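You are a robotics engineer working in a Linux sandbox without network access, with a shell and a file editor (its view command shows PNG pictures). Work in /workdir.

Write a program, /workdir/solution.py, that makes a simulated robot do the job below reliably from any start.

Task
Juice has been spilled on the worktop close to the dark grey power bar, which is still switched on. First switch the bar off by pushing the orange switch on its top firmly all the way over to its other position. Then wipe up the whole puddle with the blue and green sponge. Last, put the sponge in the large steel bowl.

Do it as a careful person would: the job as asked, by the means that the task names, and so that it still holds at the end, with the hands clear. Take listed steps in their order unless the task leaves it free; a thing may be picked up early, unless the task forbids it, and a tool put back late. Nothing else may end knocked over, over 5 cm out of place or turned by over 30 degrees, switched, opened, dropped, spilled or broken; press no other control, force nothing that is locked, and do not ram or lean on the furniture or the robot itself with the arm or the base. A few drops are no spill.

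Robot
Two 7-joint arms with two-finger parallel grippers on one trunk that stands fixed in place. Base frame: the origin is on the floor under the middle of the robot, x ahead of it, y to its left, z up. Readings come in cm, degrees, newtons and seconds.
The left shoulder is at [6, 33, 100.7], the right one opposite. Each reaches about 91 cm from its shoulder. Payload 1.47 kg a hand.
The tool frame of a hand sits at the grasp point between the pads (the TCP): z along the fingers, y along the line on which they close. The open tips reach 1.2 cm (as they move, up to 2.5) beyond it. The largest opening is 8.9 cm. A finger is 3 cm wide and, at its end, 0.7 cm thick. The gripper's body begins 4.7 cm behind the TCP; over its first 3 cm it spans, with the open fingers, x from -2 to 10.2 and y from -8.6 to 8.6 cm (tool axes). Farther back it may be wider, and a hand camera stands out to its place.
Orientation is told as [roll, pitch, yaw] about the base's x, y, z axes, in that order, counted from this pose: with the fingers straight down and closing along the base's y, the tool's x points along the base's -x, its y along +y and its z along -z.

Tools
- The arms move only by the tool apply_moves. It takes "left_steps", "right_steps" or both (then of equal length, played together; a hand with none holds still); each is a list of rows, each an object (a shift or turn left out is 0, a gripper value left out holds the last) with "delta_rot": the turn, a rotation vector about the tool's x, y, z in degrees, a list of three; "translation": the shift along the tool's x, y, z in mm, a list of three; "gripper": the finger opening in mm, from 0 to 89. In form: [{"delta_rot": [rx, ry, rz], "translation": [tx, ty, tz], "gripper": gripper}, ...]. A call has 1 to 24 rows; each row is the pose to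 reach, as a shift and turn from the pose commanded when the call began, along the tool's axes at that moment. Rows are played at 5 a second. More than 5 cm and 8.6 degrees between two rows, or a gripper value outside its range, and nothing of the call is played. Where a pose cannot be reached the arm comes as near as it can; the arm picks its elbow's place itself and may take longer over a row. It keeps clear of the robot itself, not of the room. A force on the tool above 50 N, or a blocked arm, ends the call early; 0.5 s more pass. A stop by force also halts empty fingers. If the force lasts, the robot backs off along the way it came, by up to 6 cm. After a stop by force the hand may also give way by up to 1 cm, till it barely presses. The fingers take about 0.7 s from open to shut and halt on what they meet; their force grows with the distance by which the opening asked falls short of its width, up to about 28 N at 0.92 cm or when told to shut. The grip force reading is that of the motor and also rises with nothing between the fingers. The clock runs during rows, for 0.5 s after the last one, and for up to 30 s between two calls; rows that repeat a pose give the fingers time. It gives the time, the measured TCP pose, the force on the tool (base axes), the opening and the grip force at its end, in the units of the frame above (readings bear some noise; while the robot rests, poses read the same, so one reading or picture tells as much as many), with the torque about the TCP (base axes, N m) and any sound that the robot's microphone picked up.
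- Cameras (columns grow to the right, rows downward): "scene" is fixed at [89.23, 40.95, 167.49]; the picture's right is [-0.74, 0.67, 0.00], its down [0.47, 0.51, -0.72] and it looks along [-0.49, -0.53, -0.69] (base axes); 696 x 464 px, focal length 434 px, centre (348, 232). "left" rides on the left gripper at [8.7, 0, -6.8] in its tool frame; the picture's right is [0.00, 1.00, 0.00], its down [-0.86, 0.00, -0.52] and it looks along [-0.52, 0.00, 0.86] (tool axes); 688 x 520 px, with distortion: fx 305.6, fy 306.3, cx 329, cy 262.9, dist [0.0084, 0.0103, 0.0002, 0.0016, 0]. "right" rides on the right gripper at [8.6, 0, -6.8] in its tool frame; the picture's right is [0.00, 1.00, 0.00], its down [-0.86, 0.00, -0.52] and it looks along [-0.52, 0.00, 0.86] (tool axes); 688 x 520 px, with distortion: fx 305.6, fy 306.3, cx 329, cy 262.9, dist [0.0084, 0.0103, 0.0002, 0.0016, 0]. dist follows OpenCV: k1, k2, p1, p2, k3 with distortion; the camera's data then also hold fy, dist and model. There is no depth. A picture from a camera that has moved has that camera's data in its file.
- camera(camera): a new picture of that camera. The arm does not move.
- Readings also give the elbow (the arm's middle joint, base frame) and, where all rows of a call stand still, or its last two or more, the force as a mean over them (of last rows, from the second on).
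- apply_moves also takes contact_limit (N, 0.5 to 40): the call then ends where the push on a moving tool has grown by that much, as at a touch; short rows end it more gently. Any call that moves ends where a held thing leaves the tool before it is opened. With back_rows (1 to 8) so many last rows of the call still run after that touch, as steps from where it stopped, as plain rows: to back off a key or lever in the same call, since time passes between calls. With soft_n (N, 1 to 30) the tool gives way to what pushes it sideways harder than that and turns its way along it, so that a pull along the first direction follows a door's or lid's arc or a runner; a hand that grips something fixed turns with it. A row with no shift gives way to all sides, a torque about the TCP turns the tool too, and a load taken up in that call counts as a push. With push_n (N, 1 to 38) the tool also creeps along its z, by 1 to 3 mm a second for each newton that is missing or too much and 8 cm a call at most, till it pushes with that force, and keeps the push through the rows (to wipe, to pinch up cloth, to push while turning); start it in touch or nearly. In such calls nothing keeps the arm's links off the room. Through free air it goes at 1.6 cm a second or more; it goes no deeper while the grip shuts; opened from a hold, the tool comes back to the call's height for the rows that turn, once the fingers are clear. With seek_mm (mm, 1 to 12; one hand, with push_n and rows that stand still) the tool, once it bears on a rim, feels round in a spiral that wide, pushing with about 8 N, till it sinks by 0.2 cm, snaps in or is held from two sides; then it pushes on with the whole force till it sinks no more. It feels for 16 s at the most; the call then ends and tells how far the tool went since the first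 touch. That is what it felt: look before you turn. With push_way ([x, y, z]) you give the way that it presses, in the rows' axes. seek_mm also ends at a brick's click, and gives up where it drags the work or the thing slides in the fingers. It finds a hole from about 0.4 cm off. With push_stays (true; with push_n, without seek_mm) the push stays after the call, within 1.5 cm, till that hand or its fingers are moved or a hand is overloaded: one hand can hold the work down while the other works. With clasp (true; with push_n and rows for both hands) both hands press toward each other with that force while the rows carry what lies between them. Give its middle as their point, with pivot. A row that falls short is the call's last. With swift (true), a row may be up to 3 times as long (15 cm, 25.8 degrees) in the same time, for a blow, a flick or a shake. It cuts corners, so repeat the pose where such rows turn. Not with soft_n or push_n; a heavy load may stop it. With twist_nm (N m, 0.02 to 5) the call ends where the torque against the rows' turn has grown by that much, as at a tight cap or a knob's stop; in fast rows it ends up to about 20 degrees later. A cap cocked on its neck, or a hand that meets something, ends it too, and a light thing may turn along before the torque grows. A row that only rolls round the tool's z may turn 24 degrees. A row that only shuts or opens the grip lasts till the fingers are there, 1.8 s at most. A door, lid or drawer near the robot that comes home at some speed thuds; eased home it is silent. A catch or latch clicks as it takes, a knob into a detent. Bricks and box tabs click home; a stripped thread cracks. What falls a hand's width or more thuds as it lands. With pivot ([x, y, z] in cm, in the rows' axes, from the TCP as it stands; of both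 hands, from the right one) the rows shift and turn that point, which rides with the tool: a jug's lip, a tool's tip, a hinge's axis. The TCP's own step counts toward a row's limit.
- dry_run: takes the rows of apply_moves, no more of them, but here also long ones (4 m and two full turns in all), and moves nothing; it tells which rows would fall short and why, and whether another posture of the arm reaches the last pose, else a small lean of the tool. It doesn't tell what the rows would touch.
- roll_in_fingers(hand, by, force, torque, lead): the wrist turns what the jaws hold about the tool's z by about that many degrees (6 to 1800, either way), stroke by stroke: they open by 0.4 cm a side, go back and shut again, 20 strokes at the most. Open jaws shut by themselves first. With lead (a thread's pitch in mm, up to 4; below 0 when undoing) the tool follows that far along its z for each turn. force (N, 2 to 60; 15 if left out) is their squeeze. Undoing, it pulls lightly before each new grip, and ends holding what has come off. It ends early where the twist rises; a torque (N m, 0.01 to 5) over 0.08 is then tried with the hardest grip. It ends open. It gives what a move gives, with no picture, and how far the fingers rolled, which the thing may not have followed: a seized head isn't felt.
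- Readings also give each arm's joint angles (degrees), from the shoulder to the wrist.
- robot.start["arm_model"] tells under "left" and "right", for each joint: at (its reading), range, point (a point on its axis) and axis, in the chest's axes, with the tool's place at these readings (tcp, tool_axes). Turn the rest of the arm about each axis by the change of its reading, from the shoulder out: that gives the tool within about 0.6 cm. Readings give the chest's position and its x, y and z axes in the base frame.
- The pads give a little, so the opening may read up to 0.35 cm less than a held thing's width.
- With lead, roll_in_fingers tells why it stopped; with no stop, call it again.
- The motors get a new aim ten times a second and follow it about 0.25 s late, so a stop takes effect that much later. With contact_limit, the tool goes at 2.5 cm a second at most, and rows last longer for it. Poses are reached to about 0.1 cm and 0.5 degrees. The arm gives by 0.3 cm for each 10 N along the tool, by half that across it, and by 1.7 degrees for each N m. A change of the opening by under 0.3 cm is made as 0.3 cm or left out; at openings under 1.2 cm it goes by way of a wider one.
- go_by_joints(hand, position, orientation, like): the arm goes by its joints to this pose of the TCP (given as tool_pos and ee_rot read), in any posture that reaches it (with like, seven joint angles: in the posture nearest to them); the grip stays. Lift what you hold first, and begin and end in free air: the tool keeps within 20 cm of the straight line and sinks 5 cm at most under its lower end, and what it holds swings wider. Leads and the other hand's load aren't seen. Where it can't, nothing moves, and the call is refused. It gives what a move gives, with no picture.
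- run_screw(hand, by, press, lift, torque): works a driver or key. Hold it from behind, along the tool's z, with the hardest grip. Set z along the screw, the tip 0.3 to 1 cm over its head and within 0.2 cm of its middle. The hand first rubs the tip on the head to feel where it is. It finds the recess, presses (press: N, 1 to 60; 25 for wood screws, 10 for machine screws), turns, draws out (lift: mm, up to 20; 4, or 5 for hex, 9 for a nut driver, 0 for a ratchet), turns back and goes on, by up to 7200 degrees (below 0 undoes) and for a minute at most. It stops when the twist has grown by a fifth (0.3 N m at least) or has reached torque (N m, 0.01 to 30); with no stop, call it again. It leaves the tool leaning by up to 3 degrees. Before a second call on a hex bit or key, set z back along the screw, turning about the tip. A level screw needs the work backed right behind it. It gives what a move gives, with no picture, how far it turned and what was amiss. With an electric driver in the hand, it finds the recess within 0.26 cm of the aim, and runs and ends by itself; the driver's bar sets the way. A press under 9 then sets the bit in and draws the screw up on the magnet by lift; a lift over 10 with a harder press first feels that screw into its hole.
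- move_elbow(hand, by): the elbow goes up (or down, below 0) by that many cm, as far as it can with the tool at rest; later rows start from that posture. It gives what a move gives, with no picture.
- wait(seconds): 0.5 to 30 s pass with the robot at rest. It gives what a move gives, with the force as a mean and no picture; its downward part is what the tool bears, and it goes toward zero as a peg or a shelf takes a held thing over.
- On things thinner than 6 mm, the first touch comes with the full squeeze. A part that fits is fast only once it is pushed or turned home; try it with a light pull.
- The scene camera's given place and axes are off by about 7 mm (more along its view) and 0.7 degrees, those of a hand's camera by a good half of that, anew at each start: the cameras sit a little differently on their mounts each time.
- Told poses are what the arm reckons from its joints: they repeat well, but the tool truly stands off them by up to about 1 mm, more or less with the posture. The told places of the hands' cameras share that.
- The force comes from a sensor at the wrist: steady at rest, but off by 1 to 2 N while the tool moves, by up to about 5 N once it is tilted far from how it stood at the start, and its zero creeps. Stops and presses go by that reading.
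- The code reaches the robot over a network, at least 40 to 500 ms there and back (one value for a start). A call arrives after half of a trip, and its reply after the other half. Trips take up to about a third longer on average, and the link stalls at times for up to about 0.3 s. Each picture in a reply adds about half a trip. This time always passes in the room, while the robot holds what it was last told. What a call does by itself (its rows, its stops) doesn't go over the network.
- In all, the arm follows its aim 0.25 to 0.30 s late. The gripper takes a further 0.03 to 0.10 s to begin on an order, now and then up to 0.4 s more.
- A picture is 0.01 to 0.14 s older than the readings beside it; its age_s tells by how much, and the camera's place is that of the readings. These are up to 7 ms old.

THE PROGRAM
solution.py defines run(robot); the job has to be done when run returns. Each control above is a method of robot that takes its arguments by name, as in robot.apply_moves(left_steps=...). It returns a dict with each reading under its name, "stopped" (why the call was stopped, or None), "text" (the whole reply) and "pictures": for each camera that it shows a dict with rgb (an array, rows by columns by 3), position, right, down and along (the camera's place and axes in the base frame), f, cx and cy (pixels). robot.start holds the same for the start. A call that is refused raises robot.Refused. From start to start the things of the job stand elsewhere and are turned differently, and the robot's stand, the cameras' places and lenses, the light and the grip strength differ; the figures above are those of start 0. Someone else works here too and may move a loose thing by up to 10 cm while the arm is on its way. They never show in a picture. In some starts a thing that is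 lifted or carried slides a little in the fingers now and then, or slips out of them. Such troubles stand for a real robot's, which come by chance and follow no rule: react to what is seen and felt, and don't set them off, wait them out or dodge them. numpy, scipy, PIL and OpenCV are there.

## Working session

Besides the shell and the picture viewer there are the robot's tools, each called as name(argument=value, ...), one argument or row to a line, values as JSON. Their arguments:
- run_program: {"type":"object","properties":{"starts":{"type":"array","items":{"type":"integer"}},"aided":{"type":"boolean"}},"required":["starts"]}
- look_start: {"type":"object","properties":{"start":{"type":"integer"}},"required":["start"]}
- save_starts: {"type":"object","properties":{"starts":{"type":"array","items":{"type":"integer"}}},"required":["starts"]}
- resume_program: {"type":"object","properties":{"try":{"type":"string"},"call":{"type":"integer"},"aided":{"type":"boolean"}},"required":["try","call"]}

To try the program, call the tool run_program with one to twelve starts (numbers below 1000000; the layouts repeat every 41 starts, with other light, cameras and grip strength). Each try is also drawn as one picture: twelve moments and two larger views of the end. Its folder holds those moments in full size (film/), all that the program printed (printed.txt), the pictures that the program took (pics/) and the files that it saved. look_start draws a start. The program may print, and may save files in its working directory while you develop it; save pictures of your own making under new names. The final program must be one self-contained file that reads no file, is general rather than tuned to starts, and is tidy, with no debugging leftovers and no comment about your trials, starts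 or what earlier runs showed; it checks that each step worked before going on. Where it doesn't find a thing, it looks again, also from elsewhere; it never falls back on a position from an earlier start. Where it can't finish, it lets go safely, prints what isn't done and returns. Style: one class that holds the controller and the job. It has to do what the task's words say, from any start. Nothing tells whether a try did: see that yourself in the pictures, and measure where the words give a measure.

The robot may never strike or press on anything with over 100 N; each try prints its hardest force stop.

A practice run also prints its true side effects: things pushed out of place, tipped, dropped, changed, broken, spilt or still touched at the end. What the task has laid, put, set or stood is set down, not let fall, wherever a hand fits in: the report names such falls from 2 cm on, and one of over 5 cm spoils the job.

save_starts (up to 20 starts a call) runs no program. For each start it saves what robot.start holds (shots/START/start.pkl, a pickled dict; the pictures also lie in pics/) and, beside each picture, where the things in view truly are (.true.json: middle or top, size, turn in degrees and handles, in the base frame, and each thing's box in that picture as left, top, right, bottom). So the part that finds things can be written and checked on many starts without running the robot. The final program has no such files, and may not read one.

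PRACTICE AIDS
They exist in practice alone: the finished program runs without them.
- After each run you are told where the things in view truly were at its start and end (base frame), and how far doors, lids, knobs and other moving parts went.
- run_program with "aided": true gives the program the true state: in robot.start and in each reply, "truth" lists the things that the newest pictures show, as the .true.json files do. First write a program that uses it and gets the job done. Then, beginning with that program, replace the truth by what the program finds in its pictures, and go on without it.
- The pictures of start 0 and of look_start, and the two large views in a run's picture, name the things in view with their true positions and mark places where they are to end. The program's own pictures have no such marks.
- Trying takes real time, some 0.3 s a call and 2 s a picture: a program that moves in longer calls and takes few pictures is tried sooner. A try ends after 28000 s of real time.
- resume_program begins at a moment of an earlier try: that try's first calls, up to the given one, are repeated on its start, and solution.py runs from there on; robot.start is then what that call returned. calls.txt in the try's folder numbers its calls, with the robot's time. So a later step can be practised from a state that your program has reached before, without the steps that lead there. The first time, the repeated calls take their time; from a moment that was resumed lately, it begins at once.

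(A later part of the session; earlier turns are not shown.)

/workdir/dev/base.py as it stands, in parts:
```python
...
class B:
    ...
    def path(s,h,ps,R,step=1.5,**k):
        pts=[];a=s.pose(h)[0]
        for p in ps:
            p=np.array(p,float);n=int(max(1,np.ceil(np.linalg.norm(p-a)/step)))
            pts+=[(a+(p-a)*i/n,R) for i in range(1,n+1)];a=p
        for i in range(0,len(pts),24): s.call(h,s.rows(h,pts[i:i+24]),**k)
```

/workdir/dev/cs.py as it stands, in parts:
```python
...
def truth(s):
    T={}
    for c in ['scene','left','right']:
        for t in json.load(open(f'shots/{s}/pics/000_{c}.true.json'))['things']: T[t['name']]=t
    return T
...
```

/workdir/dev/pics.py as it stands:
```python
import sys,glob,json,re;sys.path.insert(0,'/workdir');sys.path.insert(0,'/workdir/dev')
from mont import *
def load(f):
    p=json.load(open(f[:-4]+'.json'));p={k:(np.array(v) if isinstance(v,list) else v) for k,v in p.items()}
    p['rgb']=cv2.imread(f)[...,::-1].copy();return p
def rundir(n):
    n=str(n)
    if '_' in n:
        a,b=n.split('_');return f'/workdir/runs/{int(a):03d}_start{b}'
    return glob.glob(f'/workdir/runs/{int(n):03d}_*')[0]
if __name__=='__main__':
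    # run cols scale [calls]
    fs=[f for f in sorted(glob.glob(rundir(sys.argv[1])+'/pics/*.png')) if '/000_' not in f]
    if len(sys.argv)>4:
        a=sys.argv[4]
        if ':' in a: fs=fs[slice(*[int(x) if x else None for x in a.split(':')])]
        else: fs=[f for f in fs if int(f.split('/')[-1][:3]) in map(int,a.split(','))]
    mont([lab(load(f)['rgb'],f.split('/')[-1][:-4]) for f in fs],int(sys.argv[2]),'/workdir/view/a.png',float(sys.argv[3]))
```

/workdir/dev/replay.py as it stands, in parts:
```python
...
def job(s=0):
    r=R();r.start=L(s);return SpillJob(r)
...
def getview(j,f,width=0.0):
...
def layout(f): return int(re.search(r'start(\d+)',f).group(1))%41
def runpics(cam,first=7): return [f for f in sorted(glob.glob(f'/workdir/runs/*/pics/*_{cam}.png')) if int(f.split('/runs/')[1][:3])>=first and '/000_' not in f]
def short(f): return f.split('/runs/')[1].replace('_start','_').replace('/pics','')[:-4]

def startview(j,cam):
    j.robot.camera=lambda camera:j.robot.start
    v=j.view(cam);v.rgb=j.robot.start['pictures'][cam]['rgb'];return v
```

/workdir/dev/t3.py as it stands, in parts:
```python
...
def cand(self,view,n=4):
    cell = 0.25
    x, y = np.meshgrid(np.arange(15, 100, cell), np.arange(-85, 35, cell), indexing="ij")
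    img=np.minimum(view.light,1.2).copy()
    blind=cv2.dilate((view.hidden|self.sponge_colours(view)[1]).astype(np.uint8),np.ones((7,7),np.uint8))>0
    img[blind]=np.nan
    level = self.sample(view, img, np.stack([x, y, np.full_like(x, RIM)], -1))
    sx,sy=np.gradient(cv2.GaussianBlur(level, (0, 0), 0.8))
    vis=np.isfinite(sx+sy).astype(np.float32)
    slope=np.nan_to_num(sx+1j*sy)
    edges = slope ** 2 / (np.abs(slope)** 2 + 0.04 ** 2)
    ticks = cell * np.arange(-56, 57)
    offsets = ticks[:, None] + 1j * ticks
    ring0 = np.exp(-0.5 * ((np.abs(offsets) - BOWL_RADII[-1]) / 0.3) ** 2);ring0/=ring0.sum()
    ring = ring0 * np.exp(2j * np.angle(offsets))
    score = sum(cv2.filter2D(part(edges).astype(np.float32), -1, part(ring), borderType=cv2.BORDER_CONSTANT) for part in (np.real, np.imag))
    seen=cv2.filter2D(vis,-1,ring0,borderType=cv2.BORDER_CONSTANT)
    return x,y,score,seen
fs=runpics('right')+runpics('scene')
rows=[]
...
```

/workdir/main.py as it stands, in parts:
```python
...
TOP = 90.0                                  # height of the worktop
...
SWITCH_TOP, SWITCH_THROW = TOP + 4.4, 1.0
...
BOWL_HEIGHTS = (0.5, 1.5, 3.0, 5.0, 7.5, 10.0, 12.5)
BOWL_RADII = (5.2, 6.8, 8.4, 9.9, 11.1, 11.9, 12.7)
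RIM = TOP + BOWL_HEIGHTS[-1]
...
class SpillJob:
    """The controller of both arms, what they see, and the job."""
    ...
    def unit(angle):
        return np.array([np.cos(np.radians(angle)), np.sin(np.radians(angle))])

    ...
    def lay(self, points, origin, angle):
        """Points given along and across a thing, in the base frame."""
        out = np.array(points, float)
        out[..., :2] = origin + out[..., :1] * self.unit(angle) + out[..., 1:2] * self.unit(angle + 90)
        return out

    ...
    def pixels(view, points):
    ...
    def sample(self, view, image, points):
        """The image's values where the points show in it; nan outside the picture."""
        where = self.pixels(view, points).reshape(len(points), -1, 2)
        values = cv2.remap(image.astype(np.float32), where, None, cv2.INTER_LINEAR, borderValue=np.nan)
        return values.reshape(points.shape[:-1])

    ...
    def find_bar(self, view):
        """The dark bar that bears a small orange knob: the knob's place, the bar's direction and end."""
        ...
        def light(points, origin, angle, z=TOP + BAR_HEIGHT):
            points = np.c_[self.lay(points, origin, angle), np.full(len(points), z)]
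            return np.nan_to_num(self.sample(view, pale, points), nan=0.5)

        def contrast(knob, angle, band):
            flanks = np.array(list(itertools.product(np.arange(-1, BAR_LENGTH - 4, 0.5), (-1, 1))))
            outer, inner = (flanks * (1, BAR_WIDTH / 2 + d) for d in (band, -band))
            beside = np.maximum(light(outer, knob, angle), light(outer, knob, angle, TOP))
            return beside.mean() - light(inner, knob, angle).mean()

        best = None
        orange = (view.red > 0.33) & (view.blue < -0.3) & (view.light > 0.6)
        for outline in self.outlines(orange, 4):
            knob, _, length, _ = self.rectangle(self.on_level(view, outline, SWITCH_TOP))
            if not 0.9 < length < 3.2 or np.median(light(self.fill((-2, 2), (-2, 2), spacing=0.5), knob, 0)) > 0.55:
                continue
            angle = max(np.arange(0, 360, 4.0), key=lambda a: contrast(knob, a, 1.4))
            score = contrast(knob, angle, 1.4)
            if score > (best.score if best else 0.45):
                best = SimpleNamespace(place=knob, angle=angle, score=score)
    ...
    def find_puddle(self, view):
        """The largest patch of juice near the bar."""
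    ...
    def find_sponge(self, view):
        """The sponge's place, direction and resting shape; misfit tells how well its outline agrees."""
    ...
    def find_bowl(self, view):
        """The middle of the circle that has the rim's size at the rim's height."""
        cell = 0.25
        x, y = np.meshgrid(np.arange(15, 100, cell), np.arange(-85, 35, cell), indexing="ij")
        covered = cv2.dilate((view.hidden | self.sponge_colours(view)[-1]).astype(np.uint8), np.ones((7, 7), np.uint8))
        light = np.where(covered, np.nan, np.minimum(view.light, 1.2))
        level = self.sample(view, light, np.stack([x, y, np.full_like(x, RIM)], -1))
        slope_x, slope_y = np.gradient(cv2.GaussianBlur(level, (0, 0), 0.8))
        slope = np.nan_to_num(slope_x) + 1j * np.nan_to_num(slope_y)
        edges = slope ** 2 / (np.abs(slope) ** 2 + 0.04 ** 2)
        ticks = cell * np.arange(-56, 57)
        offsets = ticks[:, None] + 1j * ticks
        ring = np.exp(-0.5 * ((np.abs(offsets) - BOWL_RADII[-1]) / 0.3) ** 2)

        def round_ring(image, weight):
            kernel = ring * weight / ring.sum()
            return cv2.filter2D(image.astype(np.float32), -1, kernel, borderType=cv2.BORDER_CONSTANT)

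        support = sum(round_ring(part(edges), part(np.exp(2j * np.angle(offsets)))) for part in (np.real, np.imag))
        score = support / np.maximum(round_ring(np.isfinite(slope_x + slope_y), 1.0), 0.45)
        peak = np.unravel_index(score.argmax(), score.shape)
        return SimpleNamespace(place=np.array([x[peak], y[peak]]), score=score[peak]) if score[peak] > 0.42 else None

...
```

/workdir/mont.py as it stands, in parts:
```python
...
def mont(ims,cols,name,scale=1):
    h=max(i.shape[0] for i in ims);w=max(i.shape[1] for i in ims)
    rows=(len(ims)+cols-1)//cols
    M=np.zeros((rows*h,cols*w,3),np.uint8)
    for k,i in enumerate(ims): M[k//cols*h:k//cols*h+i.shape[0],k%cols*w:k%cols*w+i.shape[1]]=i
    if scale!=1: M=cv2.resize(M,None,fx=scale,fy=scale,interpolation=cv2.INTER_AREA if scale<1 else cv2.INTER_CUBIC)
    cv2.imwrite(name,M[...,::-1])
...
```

```bash
cd /workdir && python - <<'E'
import sys;sys.path.insert(0,'dev')
from replay import *
j=job(0)
out=[];out2=[]
for f in ['runs/022_start33/pics/%s_left.png'%n for n in ('005','029','056')]+['runs/022_start40/pics/%s_left.png'%n for n in ('005','029')]:
    v=getview(j,f);b=j.find_bar(v)
    px=j.pixels(v,np.r_[b.place,SWITCH_TOP][None])[0].astype(int)
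    sl=np.s_[px[1]-32:px[1]+32,px[0]-40:px[0]+40]
    orange = (v.red > 0.33) & (v.blue < -0.3) & (v.light > 0.6)
    out.append(lab(cv2.resize(v.rgb[sl],None,fx=4,fy=4,interpolation=cv2.INTER_CUBIC),f[-26:]))
    m=v.rgb[sl].copy();m[orange[sl]]=(0,255,0)
    out2.append(cv2.resize(m,None,fx=4,fy=4,interpolation=cv2.INTER_NEAREST))
    k=orange[sl];print(f,b.place.round(2),b.angle,v.place.round(2),'light',np.percentile(v.light[sl][k],[5,50,95]).round(2),'red',np.percentile(v.red[sl][k],[5,50,95]).round(2))
mont(out+out2,5,'view/a.png',1.0)
E
```

```text
runs/022_start33/pics/005_left.png [65.17 15.34] 271.0 [ 66.52  15.4  117.98] light [0.62 0.87 1.04] red [0.48 0.51 0.55]
runs/022_start33/pics/029_left.png [65.23 14.68] 270.5 [ 65.09  15.61 118.04] light [0.66 0.9  1.03] red [0.48 0.51 0.58]
runs/022_start33/pics/056_left.png [65.06 14.32] 271.5 [ 65.16  14.84 117.92] light [0.63 0.92 1.04] red [0.49 0.51 0.55]
runs/022_start40/pics/005_left.png [70.14 15.42] 271.5 [ 70.73  12.69 118.08] light [0.66 0.98 1.  ] red [0.52 0.58 0.6 ]
runs/022_start40/pics/029_left.png [70.11 14.54] 272.0 [ 70.18  15.54 117.96] light [0.67 1.01 1.04] red [0.49 0.53 0.56]
```

View /workdir/view/a.png

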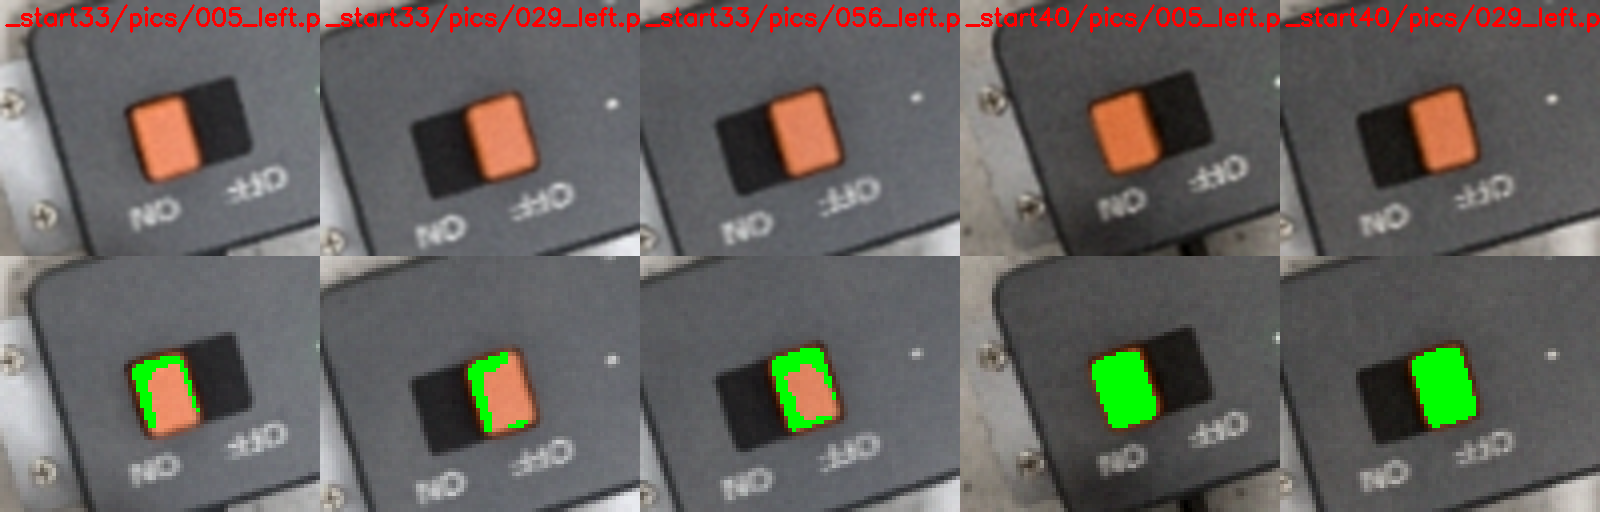

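```bash
cd /workdir && cat dev/t1.py | head -40; cat dev/t10.py | head -40; cat dev/cs.py | head -30; ls shots | wc -l; ls shots | tr '\n' ' '
```

```text
from replay import *
os.chdir('/workdir')
n=np.linalg.norm
for s in S:
    j=job(s);T=truth(s)
    sw=np.array(T['power bar switch']['centre'][:2]);sp=np.array(T['sponge']['centre'][:2]);bo=np.array(T['steel mixing bowl']['centre'][:2])
    line=f'{s:2d} '
    for c in ['scene','left','right']:
        v=startview(j,c);b=j.find_bar(v)
        j.bar=SimpleNamespace(place=sw)
        p=j.find_puddle(v);q=j.find_sponge(v);o=j.find_bowl(v)
        line+='| '+(f'b{n(b.place-sw):.1f} {b.angle:.0f} {b.score:.2f}' if b else 'b-'.ljust(13))+' '+(f'p{n(p.place-sw-[-16,-3.5]):.1f}' if p else 'p-  ')+' '+(f's{n(q.place-sp):.1f}/{q.misfit:.1f}' if q else 's-      ')+' '+(f'o{n(o.place-bo):.1f}/{o.score:.2f}' if o else 'o-       ')
    print(line)
j=job();out=[]
for f in runpics('left'):
    v=getview(j,f);sw=np.array(truth(layout(f))['power bar switch']['centre'][:2])
    if np.linalg.norm(v.place[:2]-sw)>6: continue
    b=j.find_bar(v);out.append('%s %.2f %.1f %.2f'%(short(f)[:-5],b.score,b.angle,n(b.place-b.end)))
print(' | '.join(out))
from replay import *
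j=job()
for r,n,w in (('19_55',97,0),('19_55',101,5.5),('19_55',103,0),('19_55',105,0),('19_55',109,5.5),('19_55',113,5.5),('19_55',119,0),('19_55',123,2),('19_63',99,0),('19_63',102,0),('19_56',100,0),('19_58',107,0)):
    v=getview(j,rundir(r)+f'/pics/{n:03d}_right.png',w);q=j.find_sponge(v)
    print(r,n,q and (np.round(q.place,1),round(q.angle%180),q.shape,round(q.misfit,1)))
# false sightings: any picture where the result is far from every true place
import collections
bad=[]
for cam in ('left','scene','right'):
  for f in runpics(cam,15):
    if layout(f) not in S or int(f.split('/runs/')[1][:3])>16 or int(f.split('/')[-1][:3])>44: continue
    v=getview(j,f);q=j.find_sponge(v);c=np.array(truth(layout(f))['sponge']['centre'][:2])
    if q and np.linalg.norm(q.place-c)>4: bad.append((short(f),np.round(q.place-c,0).tolist(),q.shape[2],round(q.misfit,1)))
print(bad)
import sys;sys.path.insert(0,'dev');sys.path.insert(0,'.')
from mont import *;from vis import *
S=list(range(20))+list(range(21,31))
def truth(s):
    T={}
    for c in ['scene','left','right']:
        for t in json.load(open(f'shots/{s}/pics/000_{c}.true.json'))['things']: T[t['name']]=t
    return T
if __name__=='__main__':
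    out={}
    for s in S:
        d=L(s);T=truth(s);sw=np.array(T['power bar switch']['centre']);sp=np.array(T['sponge']['centre'])
        for c,p in d['pictures'].items():
            im=cv2.GaussianBlur(p['rgb'].astype(np.float32),(0,0),0.8)
            v=im.sum(-1);w=np.median(im[v>=np.percentile(v,65)],0);n=(im+4)/(w+4)
            for name,P in dict(green=sp+[0,0,1.6],puddle=sw+[-16,-3.5,-3.9],bar=sw+[0,-6,-0.5],teal=sw+[26,3.5,-2.2],chest=sw+[-12,22,7.3],table=sw+[-23,-3,-3.9],switch=sw+[0,0,0.3]).items():
                u,vv=np.round(project(p,P)).astype(int)
                if 6<u<im.shape[1]-7 and 6<vv<im.shape[0]-7:
                    a=n[vv-2:vv+3,u-2:u+3].reshape(-1,3)
                    if name=='switch':
                        a=n[vv-6:vv+7,u-6:u+7].reshape(-1,3);a=a[[np.argmax(a[:,0]-a[:,2])]]
                    a=np.median(a,0);out.setdefault(name,[]).append([a.max(),np.log(a[0]/a[1]),np.log(a[2]/a[1])])
            out.setdefault('white',[]).append([w[1],np.log(w[0]/w[1]),np.log(w[2]/w[1])])
    for k,a in out.items(): print(k,len(a));print(np.round(np.percentile(a,[2,15,50,85,98],axis=0).T,2))
    ims=[]
    for s,c in [(3,'left'),(4,'left'),(9,'left'),(16,'scene'),(27,'scene'),(11,'scene')]:
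        p=L(s)['pictures'][c];bo=np.array(truth(s)['steel mixing bowl']['centre']);k=3
        im=cv2.resize(p['rgb'],None,fx=k,fy=k,interpolation=cv2.INTER_CUBIC)
        a=np.linspace(0,2*np.pi,90)
        for h,r in [(0.2,4.8),(1.5,7),(3,8.6),(5,10.1),(7.5,11.3),(10,12.1),(12.5,13)]:
30
0 1 10 11 12 13 14 15 16 17 18 19 2 21 22 23 24 25 26 27 28 29 3 30 4 5 6 7 8 9 
```

```bash
cd /workdir && python - <<'E'
import sys;sys.path.insert(0,'dev')
from replay import *
j=job(0)
rows=[];seen=set()
for d in sorted(glob.glob('runs/0*_start*'),reverse=True):
    s=int(d.split('start')[1])
    if s in seen or int(d[5:8])<7: continue
    fs=[f for f in sorted(glob.glob(d+'/pics/*_left.png')) if '/000_' not in f]
    if len(fs)<2: continue
    seen.add(s)
    for f in fs[:2]:
        v=getview(j,f);b=j.find_bar(v)
        if b is None: print('none',f);continue
        loose=(v.red>0.25)&(v.blue<-0.1)&(v.light>0.6)
        n,l=cv2.connectedComponents(loose.astype(np.uint8))
        px=j.pixels(v,np.r_[b.place,SWITCH_TOP][None])[0].astype(int)
        k=cv2.erode((l==l[px[1],px[0]]).astype(np.uint8),np.ones((3,3)))>0
        rows.append((np.median(v.blue[k]),np.percentile(v.blue[k],95),np.median(v.red[k]),np.percentile(v.red[k],5),np.median(v.light[k]),short(f)))
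rows.sort(reverse=True)
for r in rows[:14]+rows[-4:]: print(np.round(r[:5],2),r[5])
print(len(rows))
E
```

```text
Traceback (most recent call last):
  File "<stdin>", line 18, in <module>
  File "/workdir/dev/replay.py", line 25, in short
    def short(f): return f.split('/runs/')[1].replace('_start','_').replace('/pics','')[:-4]
                         ~~~~~~~~~~~~~~~~~^^^
IndexError: list index out of range
```

```bash
cd /workdir && cat > dev/t11.py <<'E'
import sys;sys.path.insert(0,'/workdir/dev')
from replay import *
j=job(0)
rows=[];seen=set()
for d in sorted(glob.glob('/workdir/runs/0*_start*'),reverse=True):
    s=int(d.split('start')[1])
    if s in seen or int(d.split('/')[-1][:3])<7: continue
    fs=[f for f in sorted(glob.glob(d+'/pics/*_left.png')) if '/000_' not in f]
    if len(fs)<2: continue
    seen.add(s)
    for f in fs[:2]:
        v=getview(j,f);b=j.find_bar(v)
        if b is None: print('none',f);continue
        loose=(v.red>0.25)&(v.blue<-0.1)&(v.light>0.6)
        n,l=cv2.connectedComponents(loose.astype(np.uint8))
        px=j.pixels(v,np.r_[b.place,SWITCH_TOP][None])[0].astype(int)
        k=cv2.erode((l==l[px[1],px[0]]).astype(np.uint8),np.ones((3,3)))>0
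        rows.append((np.median(v.blue[k]),np.percentile(v.blue[k],95),np.median(v.red[k]),np.percentile(v.red[k],5),np.median(v.light[k]),short(f)))
rows.sort(reverse=True)
for r in rows[:16]+rows[-4:]: print(np.round(r[:5],2),r[5])
a=np.array([r[:5] for r in rows]);print(len(rows),np.percentile(a,[0,10,50,90,100],axis=0).round(2))
E
python dev/t11.py
```

```text
[-0.27 -0.25  0.49  0.47  1.03] 021_53/028_left
[-0.27 -0.24  0.49  0.47  1.03] 022_33/029_left
[-0.27 -0.25  0.48  0.46  1.02] 021_51/030_left
[-0.28 -0.25  0.49  0.47  1.03] 022_33/005_left
[-0.29 -0.26  0.5   0.49  1.04] 009_16/021_left
[-0.29 -0.27  0.49  0.48  1.01] 015_43/005_left
[-0.29 -0.26  0.47  0.46  1.02] 022_38/005_left
[-0.3  -0.27  0.5   0.49  1.07] 010_3/005_left
[-0.3  -0.27  0.5   0.48  1.04] 010_25/005_left
[-0.3  -0.27  0.5   0.48  1.02] 021_53/005_left
[-0.3  -0.27  0.49  0.48  1.01] 015_43/027_left
[-0.3  -0.28  0.51  0.5   1.06] 015_49/028_left
[-0.3  -0.28  0.51  0.49  1.04] 010_25/026_left
[-0.3  -0.28  0.51  0.5   1.05] 016_54/026_left
[-0.31 -0.27  0.46  0.43  1.01] 022_38/029_left
[-0.32 -0.29  0.5   0.49  1.03] 021_60/028_left
[-0.47 -0.43  0.57  0.54  1.05] 015_48/005_left
[-0.5  -0.46  0.58  0.55  0.99] 022_40/005_left
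[-0.51 -0.47  0.58  0.55  1.07] 009_17/004_left
[-0.53 -0.5   0.57  0.54  1.05] 019_24/005_left
76 [[-0.53 -0.5   0.46  0.43  0.99]
 [-0.44 -0.41  0.49  0.47  1.02]
 [-0.36 -0.33  0.53  0.51  1.05]
 [-0.3  -0.27  0.56  0.53  1.07]
 [-0.27 -0.24  0.58  0.55  1.07]]
```

```bash
cd /workdir && cat > dev/t12.py <<'E'
import sys;sys.path.insert(0,'/workdir/dev')
from replay import *
import importlib.util
def mod(path):
    sp=importlib.util.spec_from_file_location('m',path);m=importlib.util.module_from_spec(sp);sp.loader.exec_module(m);return m
old=mod('/workdir/dev/main_v3.py')
SW={s:np.array(truth(s)['power bar switch']['centre'][:2]) for s in S}
SW.update({31:(70.3,15.3),32:(60.3,10.3),33:(65.3,15.3),34:(65.3,10.3),35:(65.3,15.3),36:(65.3,20.3),37:(60.3,15.3),38:(70.3,15.3),39:(65.3,10.3),40:(70.3,15.3)})
n=np.linalg.norm
j=job(0);jo=old.SpillJob(j.robot)
def work(f):
    if isinstance(f,tuple):
        s,c=f;jj=job(s);v=startview(jj,c);sw=SW[s];name=f'{s}/{c}';cam=c
    else:
        cam=f[:-4].split('_')[-1];v=getview(j,f,4.4 if cam=='right' else 0.0);sw=np.array(SW[layout(f)]);name=short(f)
    r=[]
    for q in (jo,j):
        b=q.find_bar(v);r.append(None if b is None else (float(n(b.place-sw+(0,0.5))),b.score,b.angle))
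    return name,cam,r
if __name__=='__main__':
    import multiprocessing as mp
    cv2.setNumThreads(1)
    fs=[(s,c) for s in S for c in ('scene','left','right')]
    for c in ('left','scene','right'):
        fs+=[f for f in runpics(c,15) if int(f.split('/runs/')[1][:3]) in (15,16,22,23,24,25,26) and (c=='left' or int(f.split('/')[-1][:3])<50)]
    res=mp.Pool(4).map(work,fs)
    for c in ('left','scene','right'):
        R=[r for r in res if r[1]==c]
        for i,nm in enumerate(('old','new')):
            ok=[r for r in R if r[2][i] and r[2][i][0]<4];bad=[(r[0],np.round(r[2][i],2).tolist()) for r in R if r[2][i] and r[2][i][0]>=4]
            print(c,nm,'of',len(R),'found',len(ok),'false',bad[:8])
        print(' lost',[r[0] for r in R if r[2][0] and not r[2][1]][:12],' gained',[r[0] for r in R if r[2][1] and not r[2][0]][:12])
    D=[]
    for d in sorted(glob.glob('/workdir/runs/*')):
        if int(d.split('/')[-1][:3]) not in (15,16,21,22,23,24,25,26): continue
        fs=[f for f in sorted(glob.glob(d+'/pics/*_left.png')) if '/000_' not in f][:2]
        vs=[getview(j,f) for f in fs];row=[]
        for q in (jo,j):
            a,b=map(q.find_bar,vs);row+=[(b.place-a.place)@j.unit(a.angle),*(a.place-SW[layout(fs[0])])]
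        D.append(row)
    print(np.percentile(D,[0,10,50,90,100],axis=0).round(2))
E
sed -i 's/orange = (view.red > 0.33) & (view.blue < -0.3) & (view.light > 0.6)/orange = (view.red > 0.33) \& (view.blue < -0.12) \& (view.light > 0.6)/' main.py && grep -n "orange = " main.py && nproc && time python dev/t12.py
```

```text
371:        orange = (view.red > 0.33) & (view.blue < -0.12) & (view.light > 0.6)
2
left old of 181 found 123 false []
left new of 181 found 123 false []
 lost []  gained []
scene old of 176 found 171 false []
scene new of 176 found 175 false []
 lost []  gained ['14/scene', '15/scene', '21/scene', '26/scene']
right old of 135 found 32 false []
right new of 135 found 32 false []
 lost []  gained []
[[ 0.66 -0.47 -0.49  0.88 -0.53 -0.49]
 [ 0.96 -0.34 -0.16  0.96 -0.34 -0.16]
 [ 1.   -0.    0.    1.   -0.    0.  ]
 [ 1.05  0.38  0.26  1.05  0.38  0.26]
 [ 1.08  0.67  0.4   1.08  0.67  0.4 ]]
real	0m40.867s
user	1m8.141s
sys	0m0.727s
```

```bash
cd /workdir && cat > dev/t13.py <<'E'
import sys;sys.path.insert(0,'/workdir/dev')
from replay import *
import multiprocessing as mp
cv2.setNumThreads(1)
j=job(0);n=np.linalg.norm
def inner(v,pts,z):
    m=np.zeros(v.light.shape,np.uint8)
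    cv2.fillPoly(m,[j.pixels(v,np.c_[pts,np.full(len(pts),z)]).astype(np.int32)],1)
    return cv2.erode(m,np.ones((7,7),np.uint8))>0
def work(d):
    o={};L_=[f for f in sorted(glob.glob(d+'/pics/*_left.png')) if '/000_' not in f];R_=[f for f in sorted(glob.glob(d+'/pics/*_right.png')) if '/000_' not in f]
    v=getview(j,L_[0]);j.bar=j.find_bar(v);o['bar score']=[j.bar.score]
    for f in L_[1:5]:
        v=getview(j,f);p=j.find_puddle(v)
        if p and n(v.place[:2]-p.place)<5:
            k=inner(v,p.outline,TOP)
            o.setdefault('puddle area',[]).append(cv2.contourArea(p.outline))
            o.setdefault('puddle r-b median',[]).append(np.median((v.red-v.blue)[k]))
            o.setdefault('puddle r-b 20%',[]).append(np.percentile((v.red-v.blue)[k],20))
            o.setdefault('puddle red 95%',[]).append(np.percentile(v.red[k],95))
            o.setdefault('puddle light 5%',[]).append(np.percentile(v.light[k],5))
            o.setdefault('puddle edge light',[]).append(np.nanmean(j.sample(v,v.light,np.c_[p.outline,np.full(len(p.outline),TOP)])))
    v=getview(j,R_[0]);b=j.find_bowl(v);o['bowl score above']=[b.score if b else 0]
    v=getview(j,R_[-2],4.4);b=j.find_bowl(v);o['bowl score holding']=[b.score if b else 0]
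    for name,f in (('sponge',R_[1]),('sponge in bowl',R_[-1])):
        v=getview(j,f);q=j.find_sponge(v)
        k=inner(v,j.lay([(-4,-2.6),(4,-2.6),(4,2.6),(-4,2.6)],q.place,q.angle),TOP+3.2)
        o[name+' misfit']=[q.misfit];o[name+' red 90%']=[np.percentile(v.red[k],90)];o[name+' blue 90%']=[np.percentile(v.blue[k],90)];o[name+' light 10%']=[np.percentile(v.light[k],10)]
    v=getview(j,L_[-1]);pl=j.bar.place+(-16,-3.5);k=inner(v,j.lay([(-6,-6),(6,-6),(6,6),(-6,6)],pl,0),TOP)
    t=cv2.erode((v.red-v.blue)*(v.light>0.5),np.ones((3,3),np.uint8));o['dry r-b max']=[t[k].max()]
    return d.split('/')[-1],o
ds=[d for d in sorted(glob.glob('/workdir/runs/*')) if int(d.split('/')[-1][:3]) in map(int,sys.argv[1:])]
res=mp.Pool(2).map(work,ds)
for key in res[0][1]:
    a=sorted((x,nm) for nm,o in res for x in o.get(key,[]))
    print(key.ljust(26),len(a),np.percentile([x for x,_ in a],[0,10,50,90,100]).round(2),a[0][1],a[-1][1])
E
python dev/t13.py 15 16 22
```

```text
bar score                  30 [0.74 0.79 0.82 0.84 0.85] 016_start54 016_start62
puddle area                60 [45.26 46.53 50.27 53.01 54.88] 022_start37 016_start62
puddle r-b median          60 [0.44 0.45 0.48 0.51 0.53] 016_start53 022_start32
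puddle r-b 20%             60 [0.39 0.41 0.44 0.47 0.49] 015_start49 022_start40
puddle red 95%             60 [0.2  0.21 0.22 0.23 0.24] 016_start53 022_start40
puddle light 5%            60 [0.76 0.78 0.8  0.82 0.85] 022_start40 016_start55
puddle edge light          60 [0.77 0.8  0.82 0.83 0.88] 016_start62 016_start55
bowl score above           30 [0.48 0.49 0.58 0.67 0.7 ] 016_start53 016_start55
bowl score holding         30 [0.45 0.52 0.61 0.67 0.76] 022_start37 015_start49
sponge misfit              30 [0.03 0.11 0.36 0.77 0.83] 022_start38 015_start46
sponge red 90%             30 [-1.31 -1.13 -1.   -0.89 -0.85] 022_start39 016_start53
sponge blue 90%            30 [-0.86 -0.73 -0.66 -0.57 -0.5 ] 015_start24 016_start53
sponge light 10%           30 [0.24 0.28 0.32 0.34 0.45] 022_start33 016_start54
sponge in bowl misfit      30 [0.04 0.09 0.31 0.61 0.68] 022_start35 015_start46
sponge in bowl red 90%     30 [-1.26 -1.11 -0.92 -0.78 -0.6 ] 015_start46 022_start38
sponge in bowl blue 90%    30 [-1.08 -0.87 -0.65 -0.53 -0.48] 015_start24 016_start53
sponge in bowl light 10%   30 [0.26 0.27 0.31 0.34 0.38] 022_start39 015_start43
dry r-b max                30 [0.02 0.02 0.03 0.04 0.06] 016_start52 022_start39
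```

```bash
cd /workdir && cat > dev/t14.py <<'E'
import sys;sys.path.insert(0,'/workdir/dev')
from replay import *
import multiprocessing as mp,types,inspect,textwrap
cv2.setNumThreads(1)
j=job(0);n=np.linalg.norm
src=textwrap.dedent(inspect.getsource(SpillJob.find_bowl))
src=src[:src.index('    peak =')]+'    return x,y,score\n'
ns=dict(vars(main));exec(src,ns);raw=ns['find_bowl']
BO={s:np.array(truth(s)['steel mixing bowl']['centre'][:2]) for s in S}
BO.update({31:(60.5,-24.5),32:(48.8,-32.1),33:(50.3,-24.9),34:(52.7,-29.6),35:(55.7,-28.3),36:(50.2,-24.2),37:(47.8,-26.2),38:(60,-29.5),39:(49.5,-26),40:(54.3,-32.8)})
def work(f):
    cam=f[:-4].split('_')[-1];v=getview(j,f,4.4 if cam=='right' else 0.0);x,y,s=raw(j,v);bo=np.array(BO[layout(f)])
    d=np.hypot(x-bo[0],y-bo[1]);k=np.unravel_index(np.where(d>4,s,-1).argmax(),s.shape)
    return short(f),cam,s[d<2.5].max(),s[k],n(v.place[:2]-bo),v.place[2],d[k]
fs=[f for c in ('left','scene','right') for f in runpics(c,15) if int(f.split('/runs/')[1][:3]) in map(int,sys.argv[1:])]
res=mp.Pool(2).map(work,fs)
for c in ('left','scene','right'):
    R=[r for r in res if r[1]==c]
    print(c,len(R),'false',np.percentile([r[3] for r in R],[10,50,90,99,100]).round(2),[(r[0],round(r[3],2),round(r[2],2),round(r[6])) for r in sorted(R,key=lambda r:-r[3])[:5]])
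    R=[r for r in R if c=='scene' or r[4]<12]
    if R: print('   true',len(R),np.percentile([r[2] for r in R],[0,2,10,50,90,100]).round(2),[(r[0],round(r[2],2),round(r[3],2),round(r[5])) for r in sorted(R,key=lambda r:r[2])[:12]])
E
time python dev/t14.py 15 16 22
```

```text
left 151 false [0.23 0.27 0.33 0.35 0.35] [('015_48/033_left', np.float32(0.35), np.float32(0.0), 56), ('016_55/033_left', np.float32(0.35), np.float32(0.0), 57), ('016_52/032_left', np.float32(0.35), np.float32(0.0), 60), ('015_42/034_left', np.float32(0.35), np.float32(0.0), 62), ('016_60/034_left', np.float32(0.34), np.float32(0.0), 61)]
scene 265 false [0.27 0.31 0.4  0.46 0.5 ] [('022_34/087_scene', np.float32(0.5), np.float32(0.38), 43), ('022_34/088_scene', np.float32(0.49), np.float32(0.38), 43), ('022_40/103_scene', np.float32(0.47), np.float32(0.59), 4), ('022_40/042_scene', np.float32(0.46), np.float32(0.6), 4), ('022_40/037_scene', np.float32(0.45), np.float32(0.58), 4)]
   true 265 [0.3  0.34 0.42 0.62 0.66 0.69] [('015_43/054_scene', np.float32(0.3), np.float32(0.29), 161), ('015_42/056_scene', np.float32(0.31), np.float32(0.33), 155), ('022_38/055_scene', np.float32(0.34), np.float32(0.3), 172), ('022_39/045_scene', np.float32(0.34), np.float32(0.34), 176), ('015_43/045_scene', np.float32(0.34), np.float32(0.3), 161), ('016_52/044_scene', np.float32(0.34), np.float32(0.36), 175), ('022_38/046_scene', np.float32(0.34), np.float32(0.3), 172), ('022_39/098_scene', np.float32(0.34), np.float32(0.39), 176), ('022_39/099_scene', np.float32(0.35), np.float32(0.4), 176), ('022_33/087_scene', np.float32(0.35), np.float32(0.31), 183), ('016_58/088_scene', np.float32(0.35), np.float32(0.4), 160), ('022_33/119_scene', np.float32(0.35), np.float32(0.31), 183)]
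right 222 false [0.   0.21 0.28 0.35 0.43] [('022_31/042_right', np.float32(0.43), np.float32(0.21), 7), ('016_63/040_right', np.float32(0.37), np.float32(0.54), 24), ('022_38/041_right', np.float32(0.35), np.float32(0.66), 25), ('016_56/041_right', np.float32(0.34), np.float32(0.56), 24), ('022_39/040_right', np.float32(0.33), np.float32(0.73), 24)]
   true 91 [0.37 0.39 0.42 0.59 0.69 0.78] [('015_46/098_right', np.float32(0.37), np.float32(0.22), 118), ('022_37/102_right', np.float32(0.39), np.float32(0.2), 118), ('022_32/103_right', np.float32(0.39), np.float32(0.22), 118), ('022_36/103_right', np.float32(0.39), np.float32(0.21), 118), ('015_45/102_right', np.float32(0.4), np.float32(0.23), 118), ('015_46/083_right', np.float32(0.4), np.float32(0.22), 117), ('016_63/101_right', np.float32(0.4), np.float32(0.21), 118), ('015_42/102_right', np.float32(0.41), np.float32(0.22), 118), ('016_53/098_right', np.float32(0.42), np.float32(0.24), 118), ('022_40/102_right', np.float32(0.42), np.float32(0.2), 118), ('016_56/105_right', np.float32(0.43), np.float32(0.21), 118), ('016_62/102_right', np.float32(0.44), np.float32(0.2), 118)]
real	0m24.108s
user	0m42.564s
sys	0m4.822s
```

```bash
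cd /workdir && cat dev/trace.py && cat > /tmp/v.py <<'E'
import sys;sys.argv=['x'];exec(open('/workdir/dev/t14.py').read().split('fs=[f for c')[0])
out=[]
for r,k,c in (('22_34',87,'scene'),('22_39',98,'scene'),('22_40',42,'scene'),('22_37',None,'right'),('16_53',None,'first'),('22_31',42,'right')):
    d=rundir(r)+'/pics/'
    R_=[f for f in sorted(glob.glob(d+'*_right.png')) if '/000_' not in f]
    f=d+f'{k:03d}_{c}.png' if k else (R_[-2] if c=='right' else R_[0])
    v=getview(j,f,4.4 if c=='right' else 0);x,y,s=raw(j,v);bo=np.array(BO[layout(f)])
    dd=np.hypot(x-bo[0],y-bo[1]);im=v.rgb.copy();a=np.linspace(0,6.3,60)
    for m,col in ((dd>4,(255,0,0)),(dd<2.5,(0,255,0))):
        kk=np.unravel_index(np.where(m,s,-1).argmax(),s.shape)
        for p in j.pixels(v,np.c_[x[kk]+12.7*np.cos(a),y[kk]+12.7*np.sin(a),0*a+RIM]): cv2.circle(im,p.astype(int).tolist(),1,col,-1)
        print(short(f),round(float(s[kk]),2),x[kk],y[kk])
    out.append(lab(cv2.resize(im,(688,490)),short(f)))
mont(out,3,'view/a.png',0.8)
E
python /tmp/v.py
```

```text
# ---- development tracing (not part of the final program)
def _fmt(v):
    if isinstance(v, SimpleNamespace):
        return '{' + ' '.join(f'{k}={_fmt(x)}' for k, x in vars(v).items() if k not in ('view',) and np.size(x) < 8) + '}' if not hasattr(v, 'light') else 'view'
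    if isinstance(v, np.ndarray):
        return str(np.round(v.astype(float), 1).tolist()).replace(' ', '') if v.size < 8 else f'arr{v.shape}' + (_fmt(v[0]) + _fmt(v[-1]) if v.shape[-1] == 5 else '')
    if isinstance(v, (float, np.floating)):
        return f'{v:.2f}'
    if isinstance(v, (tuple, list)):
        return '(' + ','.join(_fmt(x) for x in v[:4]) + ')'
    return str(v)[:30]
_LOG = open('trace.txt', 'w', buffering=1)
def _wrap(name, quiet=False):
    f = getattr(SpillJob, name)
    def g(self, *a, **k):
        if not quiet: print('#', name, *map(_fmt, a), file=_LOG)
        r = f(self, *a, **k)
        if name == 'play':
            h = a[0]; s = self.state
            extra = [l[:110].replace('the force on the tool changed by as much as was asked', 'TOUCH').split('; the commanded')[0] for l in s['text'].split('\n') if not l.startswith(('left_', 'right_', 'clock', 'chest')) and 'joints allow' not in l]
            kk = ' '.join(f'{x[0]}{_fmt(y)}' for x, y in k.items() if y is not None)
            print(f"  t{s['clock']} {h[0]} n{len(a[1])} {kk} to{_fmt(a[1][-1])} at{_fmt(np.array(s[h+'_tool_pos']))} F{_fmt(np.array(s[h+'_ft_force']))} w{s[h+'_width']}/{s[h+'_gripper_force']} E{s[h+'_elbow'][2]:.0f}", *extra, file=_LOG)
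        elif name == 'view':
            print('  pic', a[0], end='', file=_LOG)
        elif name == 'plan_grasp' and not hasattr(a[0], 'view'): pass
        elif quiet or r is not None: print('  =', name, _fmt(r), file=_LOG)
        return r
    setattr(SpillJob, name, g)
for _n in 'play view force find_bar find_sponge find_bowl find_puddle juice_left plan_grasp plan_slide'.split(): _wrap(_n, True)
for _n in 'push_switch pick_up slide_sponge grip_sponge lift_out pull_free rub stow lower_sponge survey_puddle withdraw'.split(): _wrap(_n)
022_34/087_scene 0.5 15.25 -50.5
022_34/087_scene 0.38 51.25 -29.25
022_39/098_scene 0.39 22.0 -38.0
022_39/098_scene 0.34 49.25 -26.0
022_40/042_scene 0.46 55.0 -36.75
022_40/042_scene 0.6 54.75 -35.25
022_37/089_right 0.22 51.75 -25.5
022_37/089_right 0.45 47.25 -25.75
016_53/039_right 0.31 56.0 -56.5
016_53/039_right 0.48 53.5 -26.0
022_31/042_right 0.43 57.25 -18.25
022_31/042_right 0.21 60.5 -23.75
```

View /workdir/view/a.png

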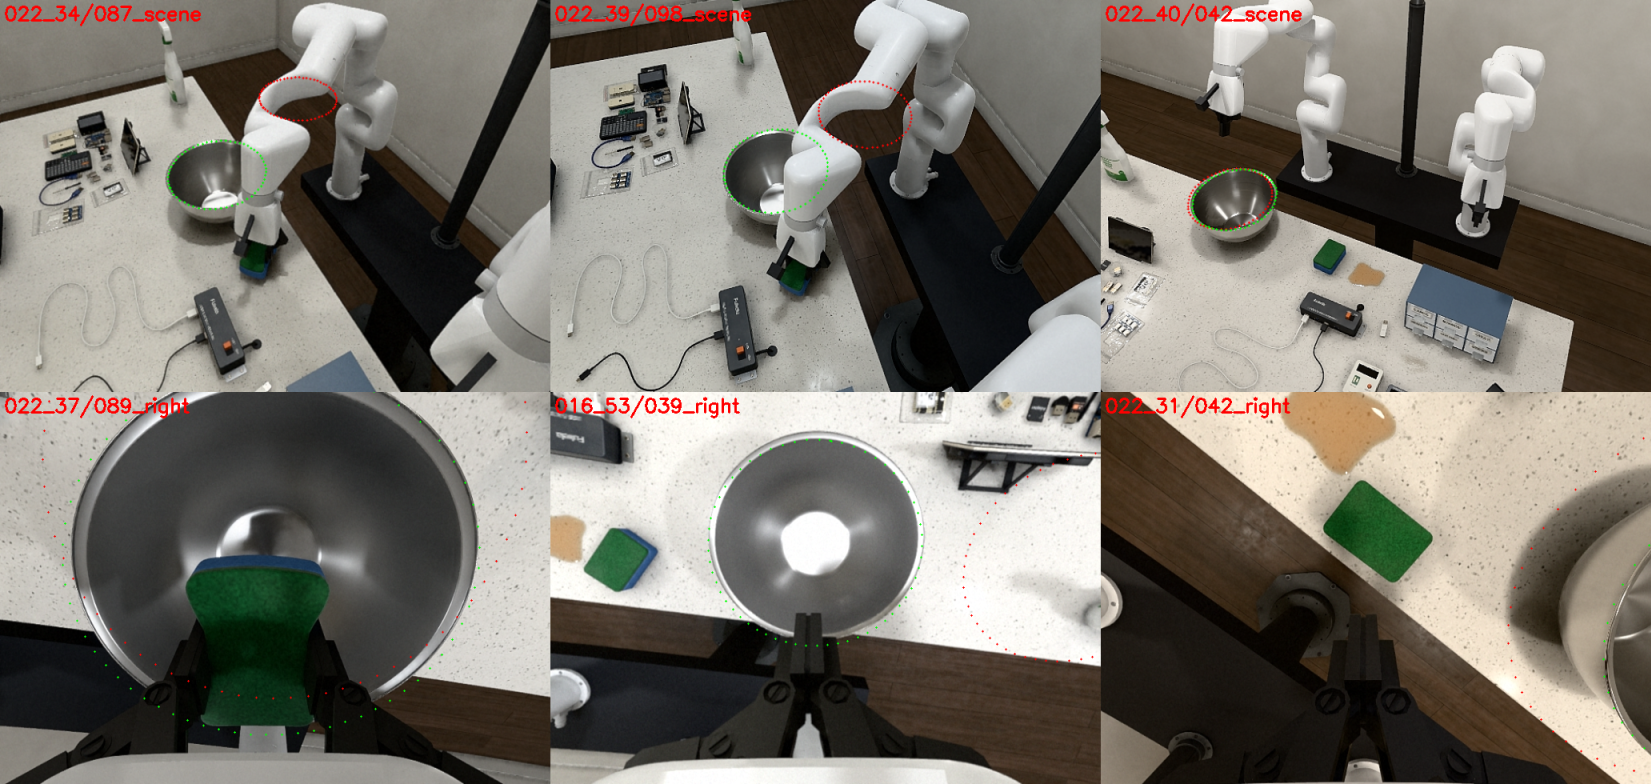

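```bash
cd /workdir && cat > /tmp/v.py <<'E'
import sys;sys.argv=['x'];exec(open('/workdir/dev/t14.py').read().split('fs=[f for c')[0])
sets={'above':[], 'holding':[], 'scene':[]}
for d in sorted(glob.glob('/workdir/runs/022_*'))+sorted(glob.glob('/workdir/runs/016_*'))[:5]:
    R_=[f for f in sorted(glob.glob(d+'/pics/*_right.png')) if '/000_' not in f]
    S_=[f for f in sorted(glob.glob(d+'/pics/*_scene.png')) if '/000_' not in f]
    sets['above'].append((R_[0],getview(j,R_[0])));sets['holding'].append((R_[-2],getview(j,R_[-2],4.4)));sets['scene'].append((S_[0],getview(j,S_[0])))
def trial(p):
    r,h,sg=p
    ns2=dict(vars(main));ns2['RIM']=90+h;ns2['BOWL_RADII']=(r,);exec(src.replace('/ 0.3) ** 2',f'/ {sg}) ** 2'),ns2);fn=ns2['find_bowl']
    line=f'r{r} h{h} s{sg} '
    for k,vs in sets.items():
        o=[]
        for f,v in vs:
            x,y,s=fn(j,v);bo=np.array(BO[layout(f)]);d=np.hypot(x-bo[0],y-bo[1]);kk=np.unravel_index(np.where(d<3,s,-1).argmax(),s.shape)
            o.append((s[kk],s[(d>5)&(x>32)].max(),d[kk]))
        o=np.array(o);line+=f'| {k} true {o[:,0].min():.2f}/{np.median(o[:,0]):.2f} false {o[:,1].max():.2f} err {np.median(o[:,2]):.1f}/{o[:,2].max():.1f} '
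    return line
for l in mp.Pool(2).map(trial,[(r,h,sg) for sg in (0.3,0.2) for h in (12.2,12.5) for r in (12.1,12.3,12.5,12.7,12.9)]): print(l)
E
time python /tmp/v.py
```

```text
r12.1 h12.2 s0.3 | above true 0.61/0.72 false 0.36 err 0.4/0.6 | holding true 0.45/0.63 false 0.23 err 0.5/1.0 | scene true 0.42/0.62 false 0.46 err 1.0/2.8 
r12.3 h12.2 s0.3 | above true 0.64/0.74 false 0.34 err 0.4/0.8 | holding true 0.56/0.64 false 0.23 err 0.5/1.0 | scene true 0.54/0.66 false 0.47 err 1.0/3.0 
r12.5 h12.2 s0.3 | above true 0.59/0.69 false 0.34 err 0.5/0.9 | holding true 0.58/0.65 false 0.22 err 0.5/1.1 | scene true 0.62/0.66 false 0.46 err 1.0/3.0 
r12.7 h12.2 s0.3 | above true 0.52/0.63 false 0.34 err 0.7/1.1 | holding true 0.54/0.63 false 0.22 err 0.5/1.0 | scene true 0.63/0.66 false 0.44 err 1.1/3.0 
r12.9 h12.2 s0.3 | above true 0.46/0.56 false 0.33 err 1.0/1.4 | holding true 0.48/0.61 false 0.21 err 0.6/1.2 | scene true 0.58/0.67 false 0.41 err 1.2/3.0 
r12.1 h12.5 s0.3 | above true 0.66/0.73 false 0.35 err 0.4/0.6 | holding true 0.59/0.64 false 0.22 err 0.5/1.3 | scene true 0.46/0.64 false 0.46 err 1.0/2.6 
r12.3 h12.5 s0.3 | above true 0.61/0.72 false 0.34 err 0.4/0.8 | holding true 0.58/0.63 false 0.23 err 0.4/1.0 | scene true 0.58/0.66 false 0.46 err 1.0/2.8 
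r12.5 h12.5 s0.3 | above true 0.55/0.64 false 0.34 err 0.6/1.1 | holding true 0.53/0.62 false 0.22 err 0.5/1.0 | scene true 0.63/0.66 false 0.45 err 0.9/3.0 
r12.7 h12.5 s0.3 | above true 0.48/0.58 false 0.33 err 0.8/1.4 | holding true 0.45/0.61 false 0.21 err 0.6/1.2 | scene true 0.63/0.67 false 0.43 err 1.1/3.0 
r12.9 h12.5 s0.3 | above true 0.42/0.54 false 0.33 err 1.0/1.7 | holding true 0.37/0.59 false 0.20 err 0.7/1.6 | scene true 0.54/0.67 false 0.40 err 1.1/3.0 
r12.1 h12.2 s0.2 | above true 0.66/0.81 false 0.38 err 0.4/0.6 | holding true 0.48/0.72 false 0.25 err 0.5/1.0 | scene true 0.45/0.70 false 0.50 err 1.0/2.8 
r12.3 h12.2 s0.2 | above true 0.70/0.85 false 0.38 err 0.4/0.8 | holding true 0.62/0.73 false 0.25 err 0.4/1.0 | scene true 0.58/0.72 false 0.51 err 1.0/3.0 
r12.5 h12.2 s0.2 | above true 0.64/0.74 false 0.37 err 0.5/1.0 | holding true 0.64/0.72 false 0.25 err 0.5/1.1 | scene true 0.64/0.71 false 0.50 err 1.0/3.0 
r12.7 h12.2 s0.2 | above true 0.56/0.68 false 0.36 err 0.7/1.3 | holding true 0.57/0.68 false 0.24 err 0.5/1.3 | scene true 0.68/0.72 false 0.47 err 1.0/3.0 
r12.9 h12.2 s0.2 | above true 0.48/0.61 false 0.35 err 1.0/1.4 | holding true 0.54/0.69 false 0.23 err 0.6/1.0 | scene true 0.63/0.71 false 0.44 err 1.2/3.0 
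r12.1 h12.5 s0.2 | above true 0.71/0.82 false 0.36 err 0.4/0.6 | holding true 0.66/0.72 false 0.24 err 0.5/1.0 | scene true 0.48/0.68 false 0.51 err 1.0/2.6 
r12.3 h12.5 s0.2 | above true 0.65/0.79 false 0.37 err 0.4/0.7 | holding true 0.64/0.70 false 0.23 err 0.5/1.0 | scene true 0.63/0.70 false 0.51 err 1.0/2.8 
r12.5 h12.5 s0.2 | above true 0.59/0.69 false 0.37 err 0.7/1.1 | holding true 0.57/0.69 false 0.23 err 0.5/1.0 | scene true 0.65/0.72 false 0.49 err 0.9/2.8 
r12.7 h12.5 s0.2 | above true 0.52/0.63 false 0.36 err 0.8/1.4 | holding true 0.49/0.70 false 0.23 err 0.6/1.0 | scene true 0.68/0.71 false 0.47 err 1.1/2.7 
r12.9 h12.5 s0.2 | above true 0.45/0.57 false 0.35 err 1.0/1.7 | holding true 0.38/0.65 false 0.22 err 0.8/1.3 | scene true 0.59/0.71 false 0.43 err 1.1/3.0 
real	0m18.755s
user	0m27.089s
sys	0m5.427s
```

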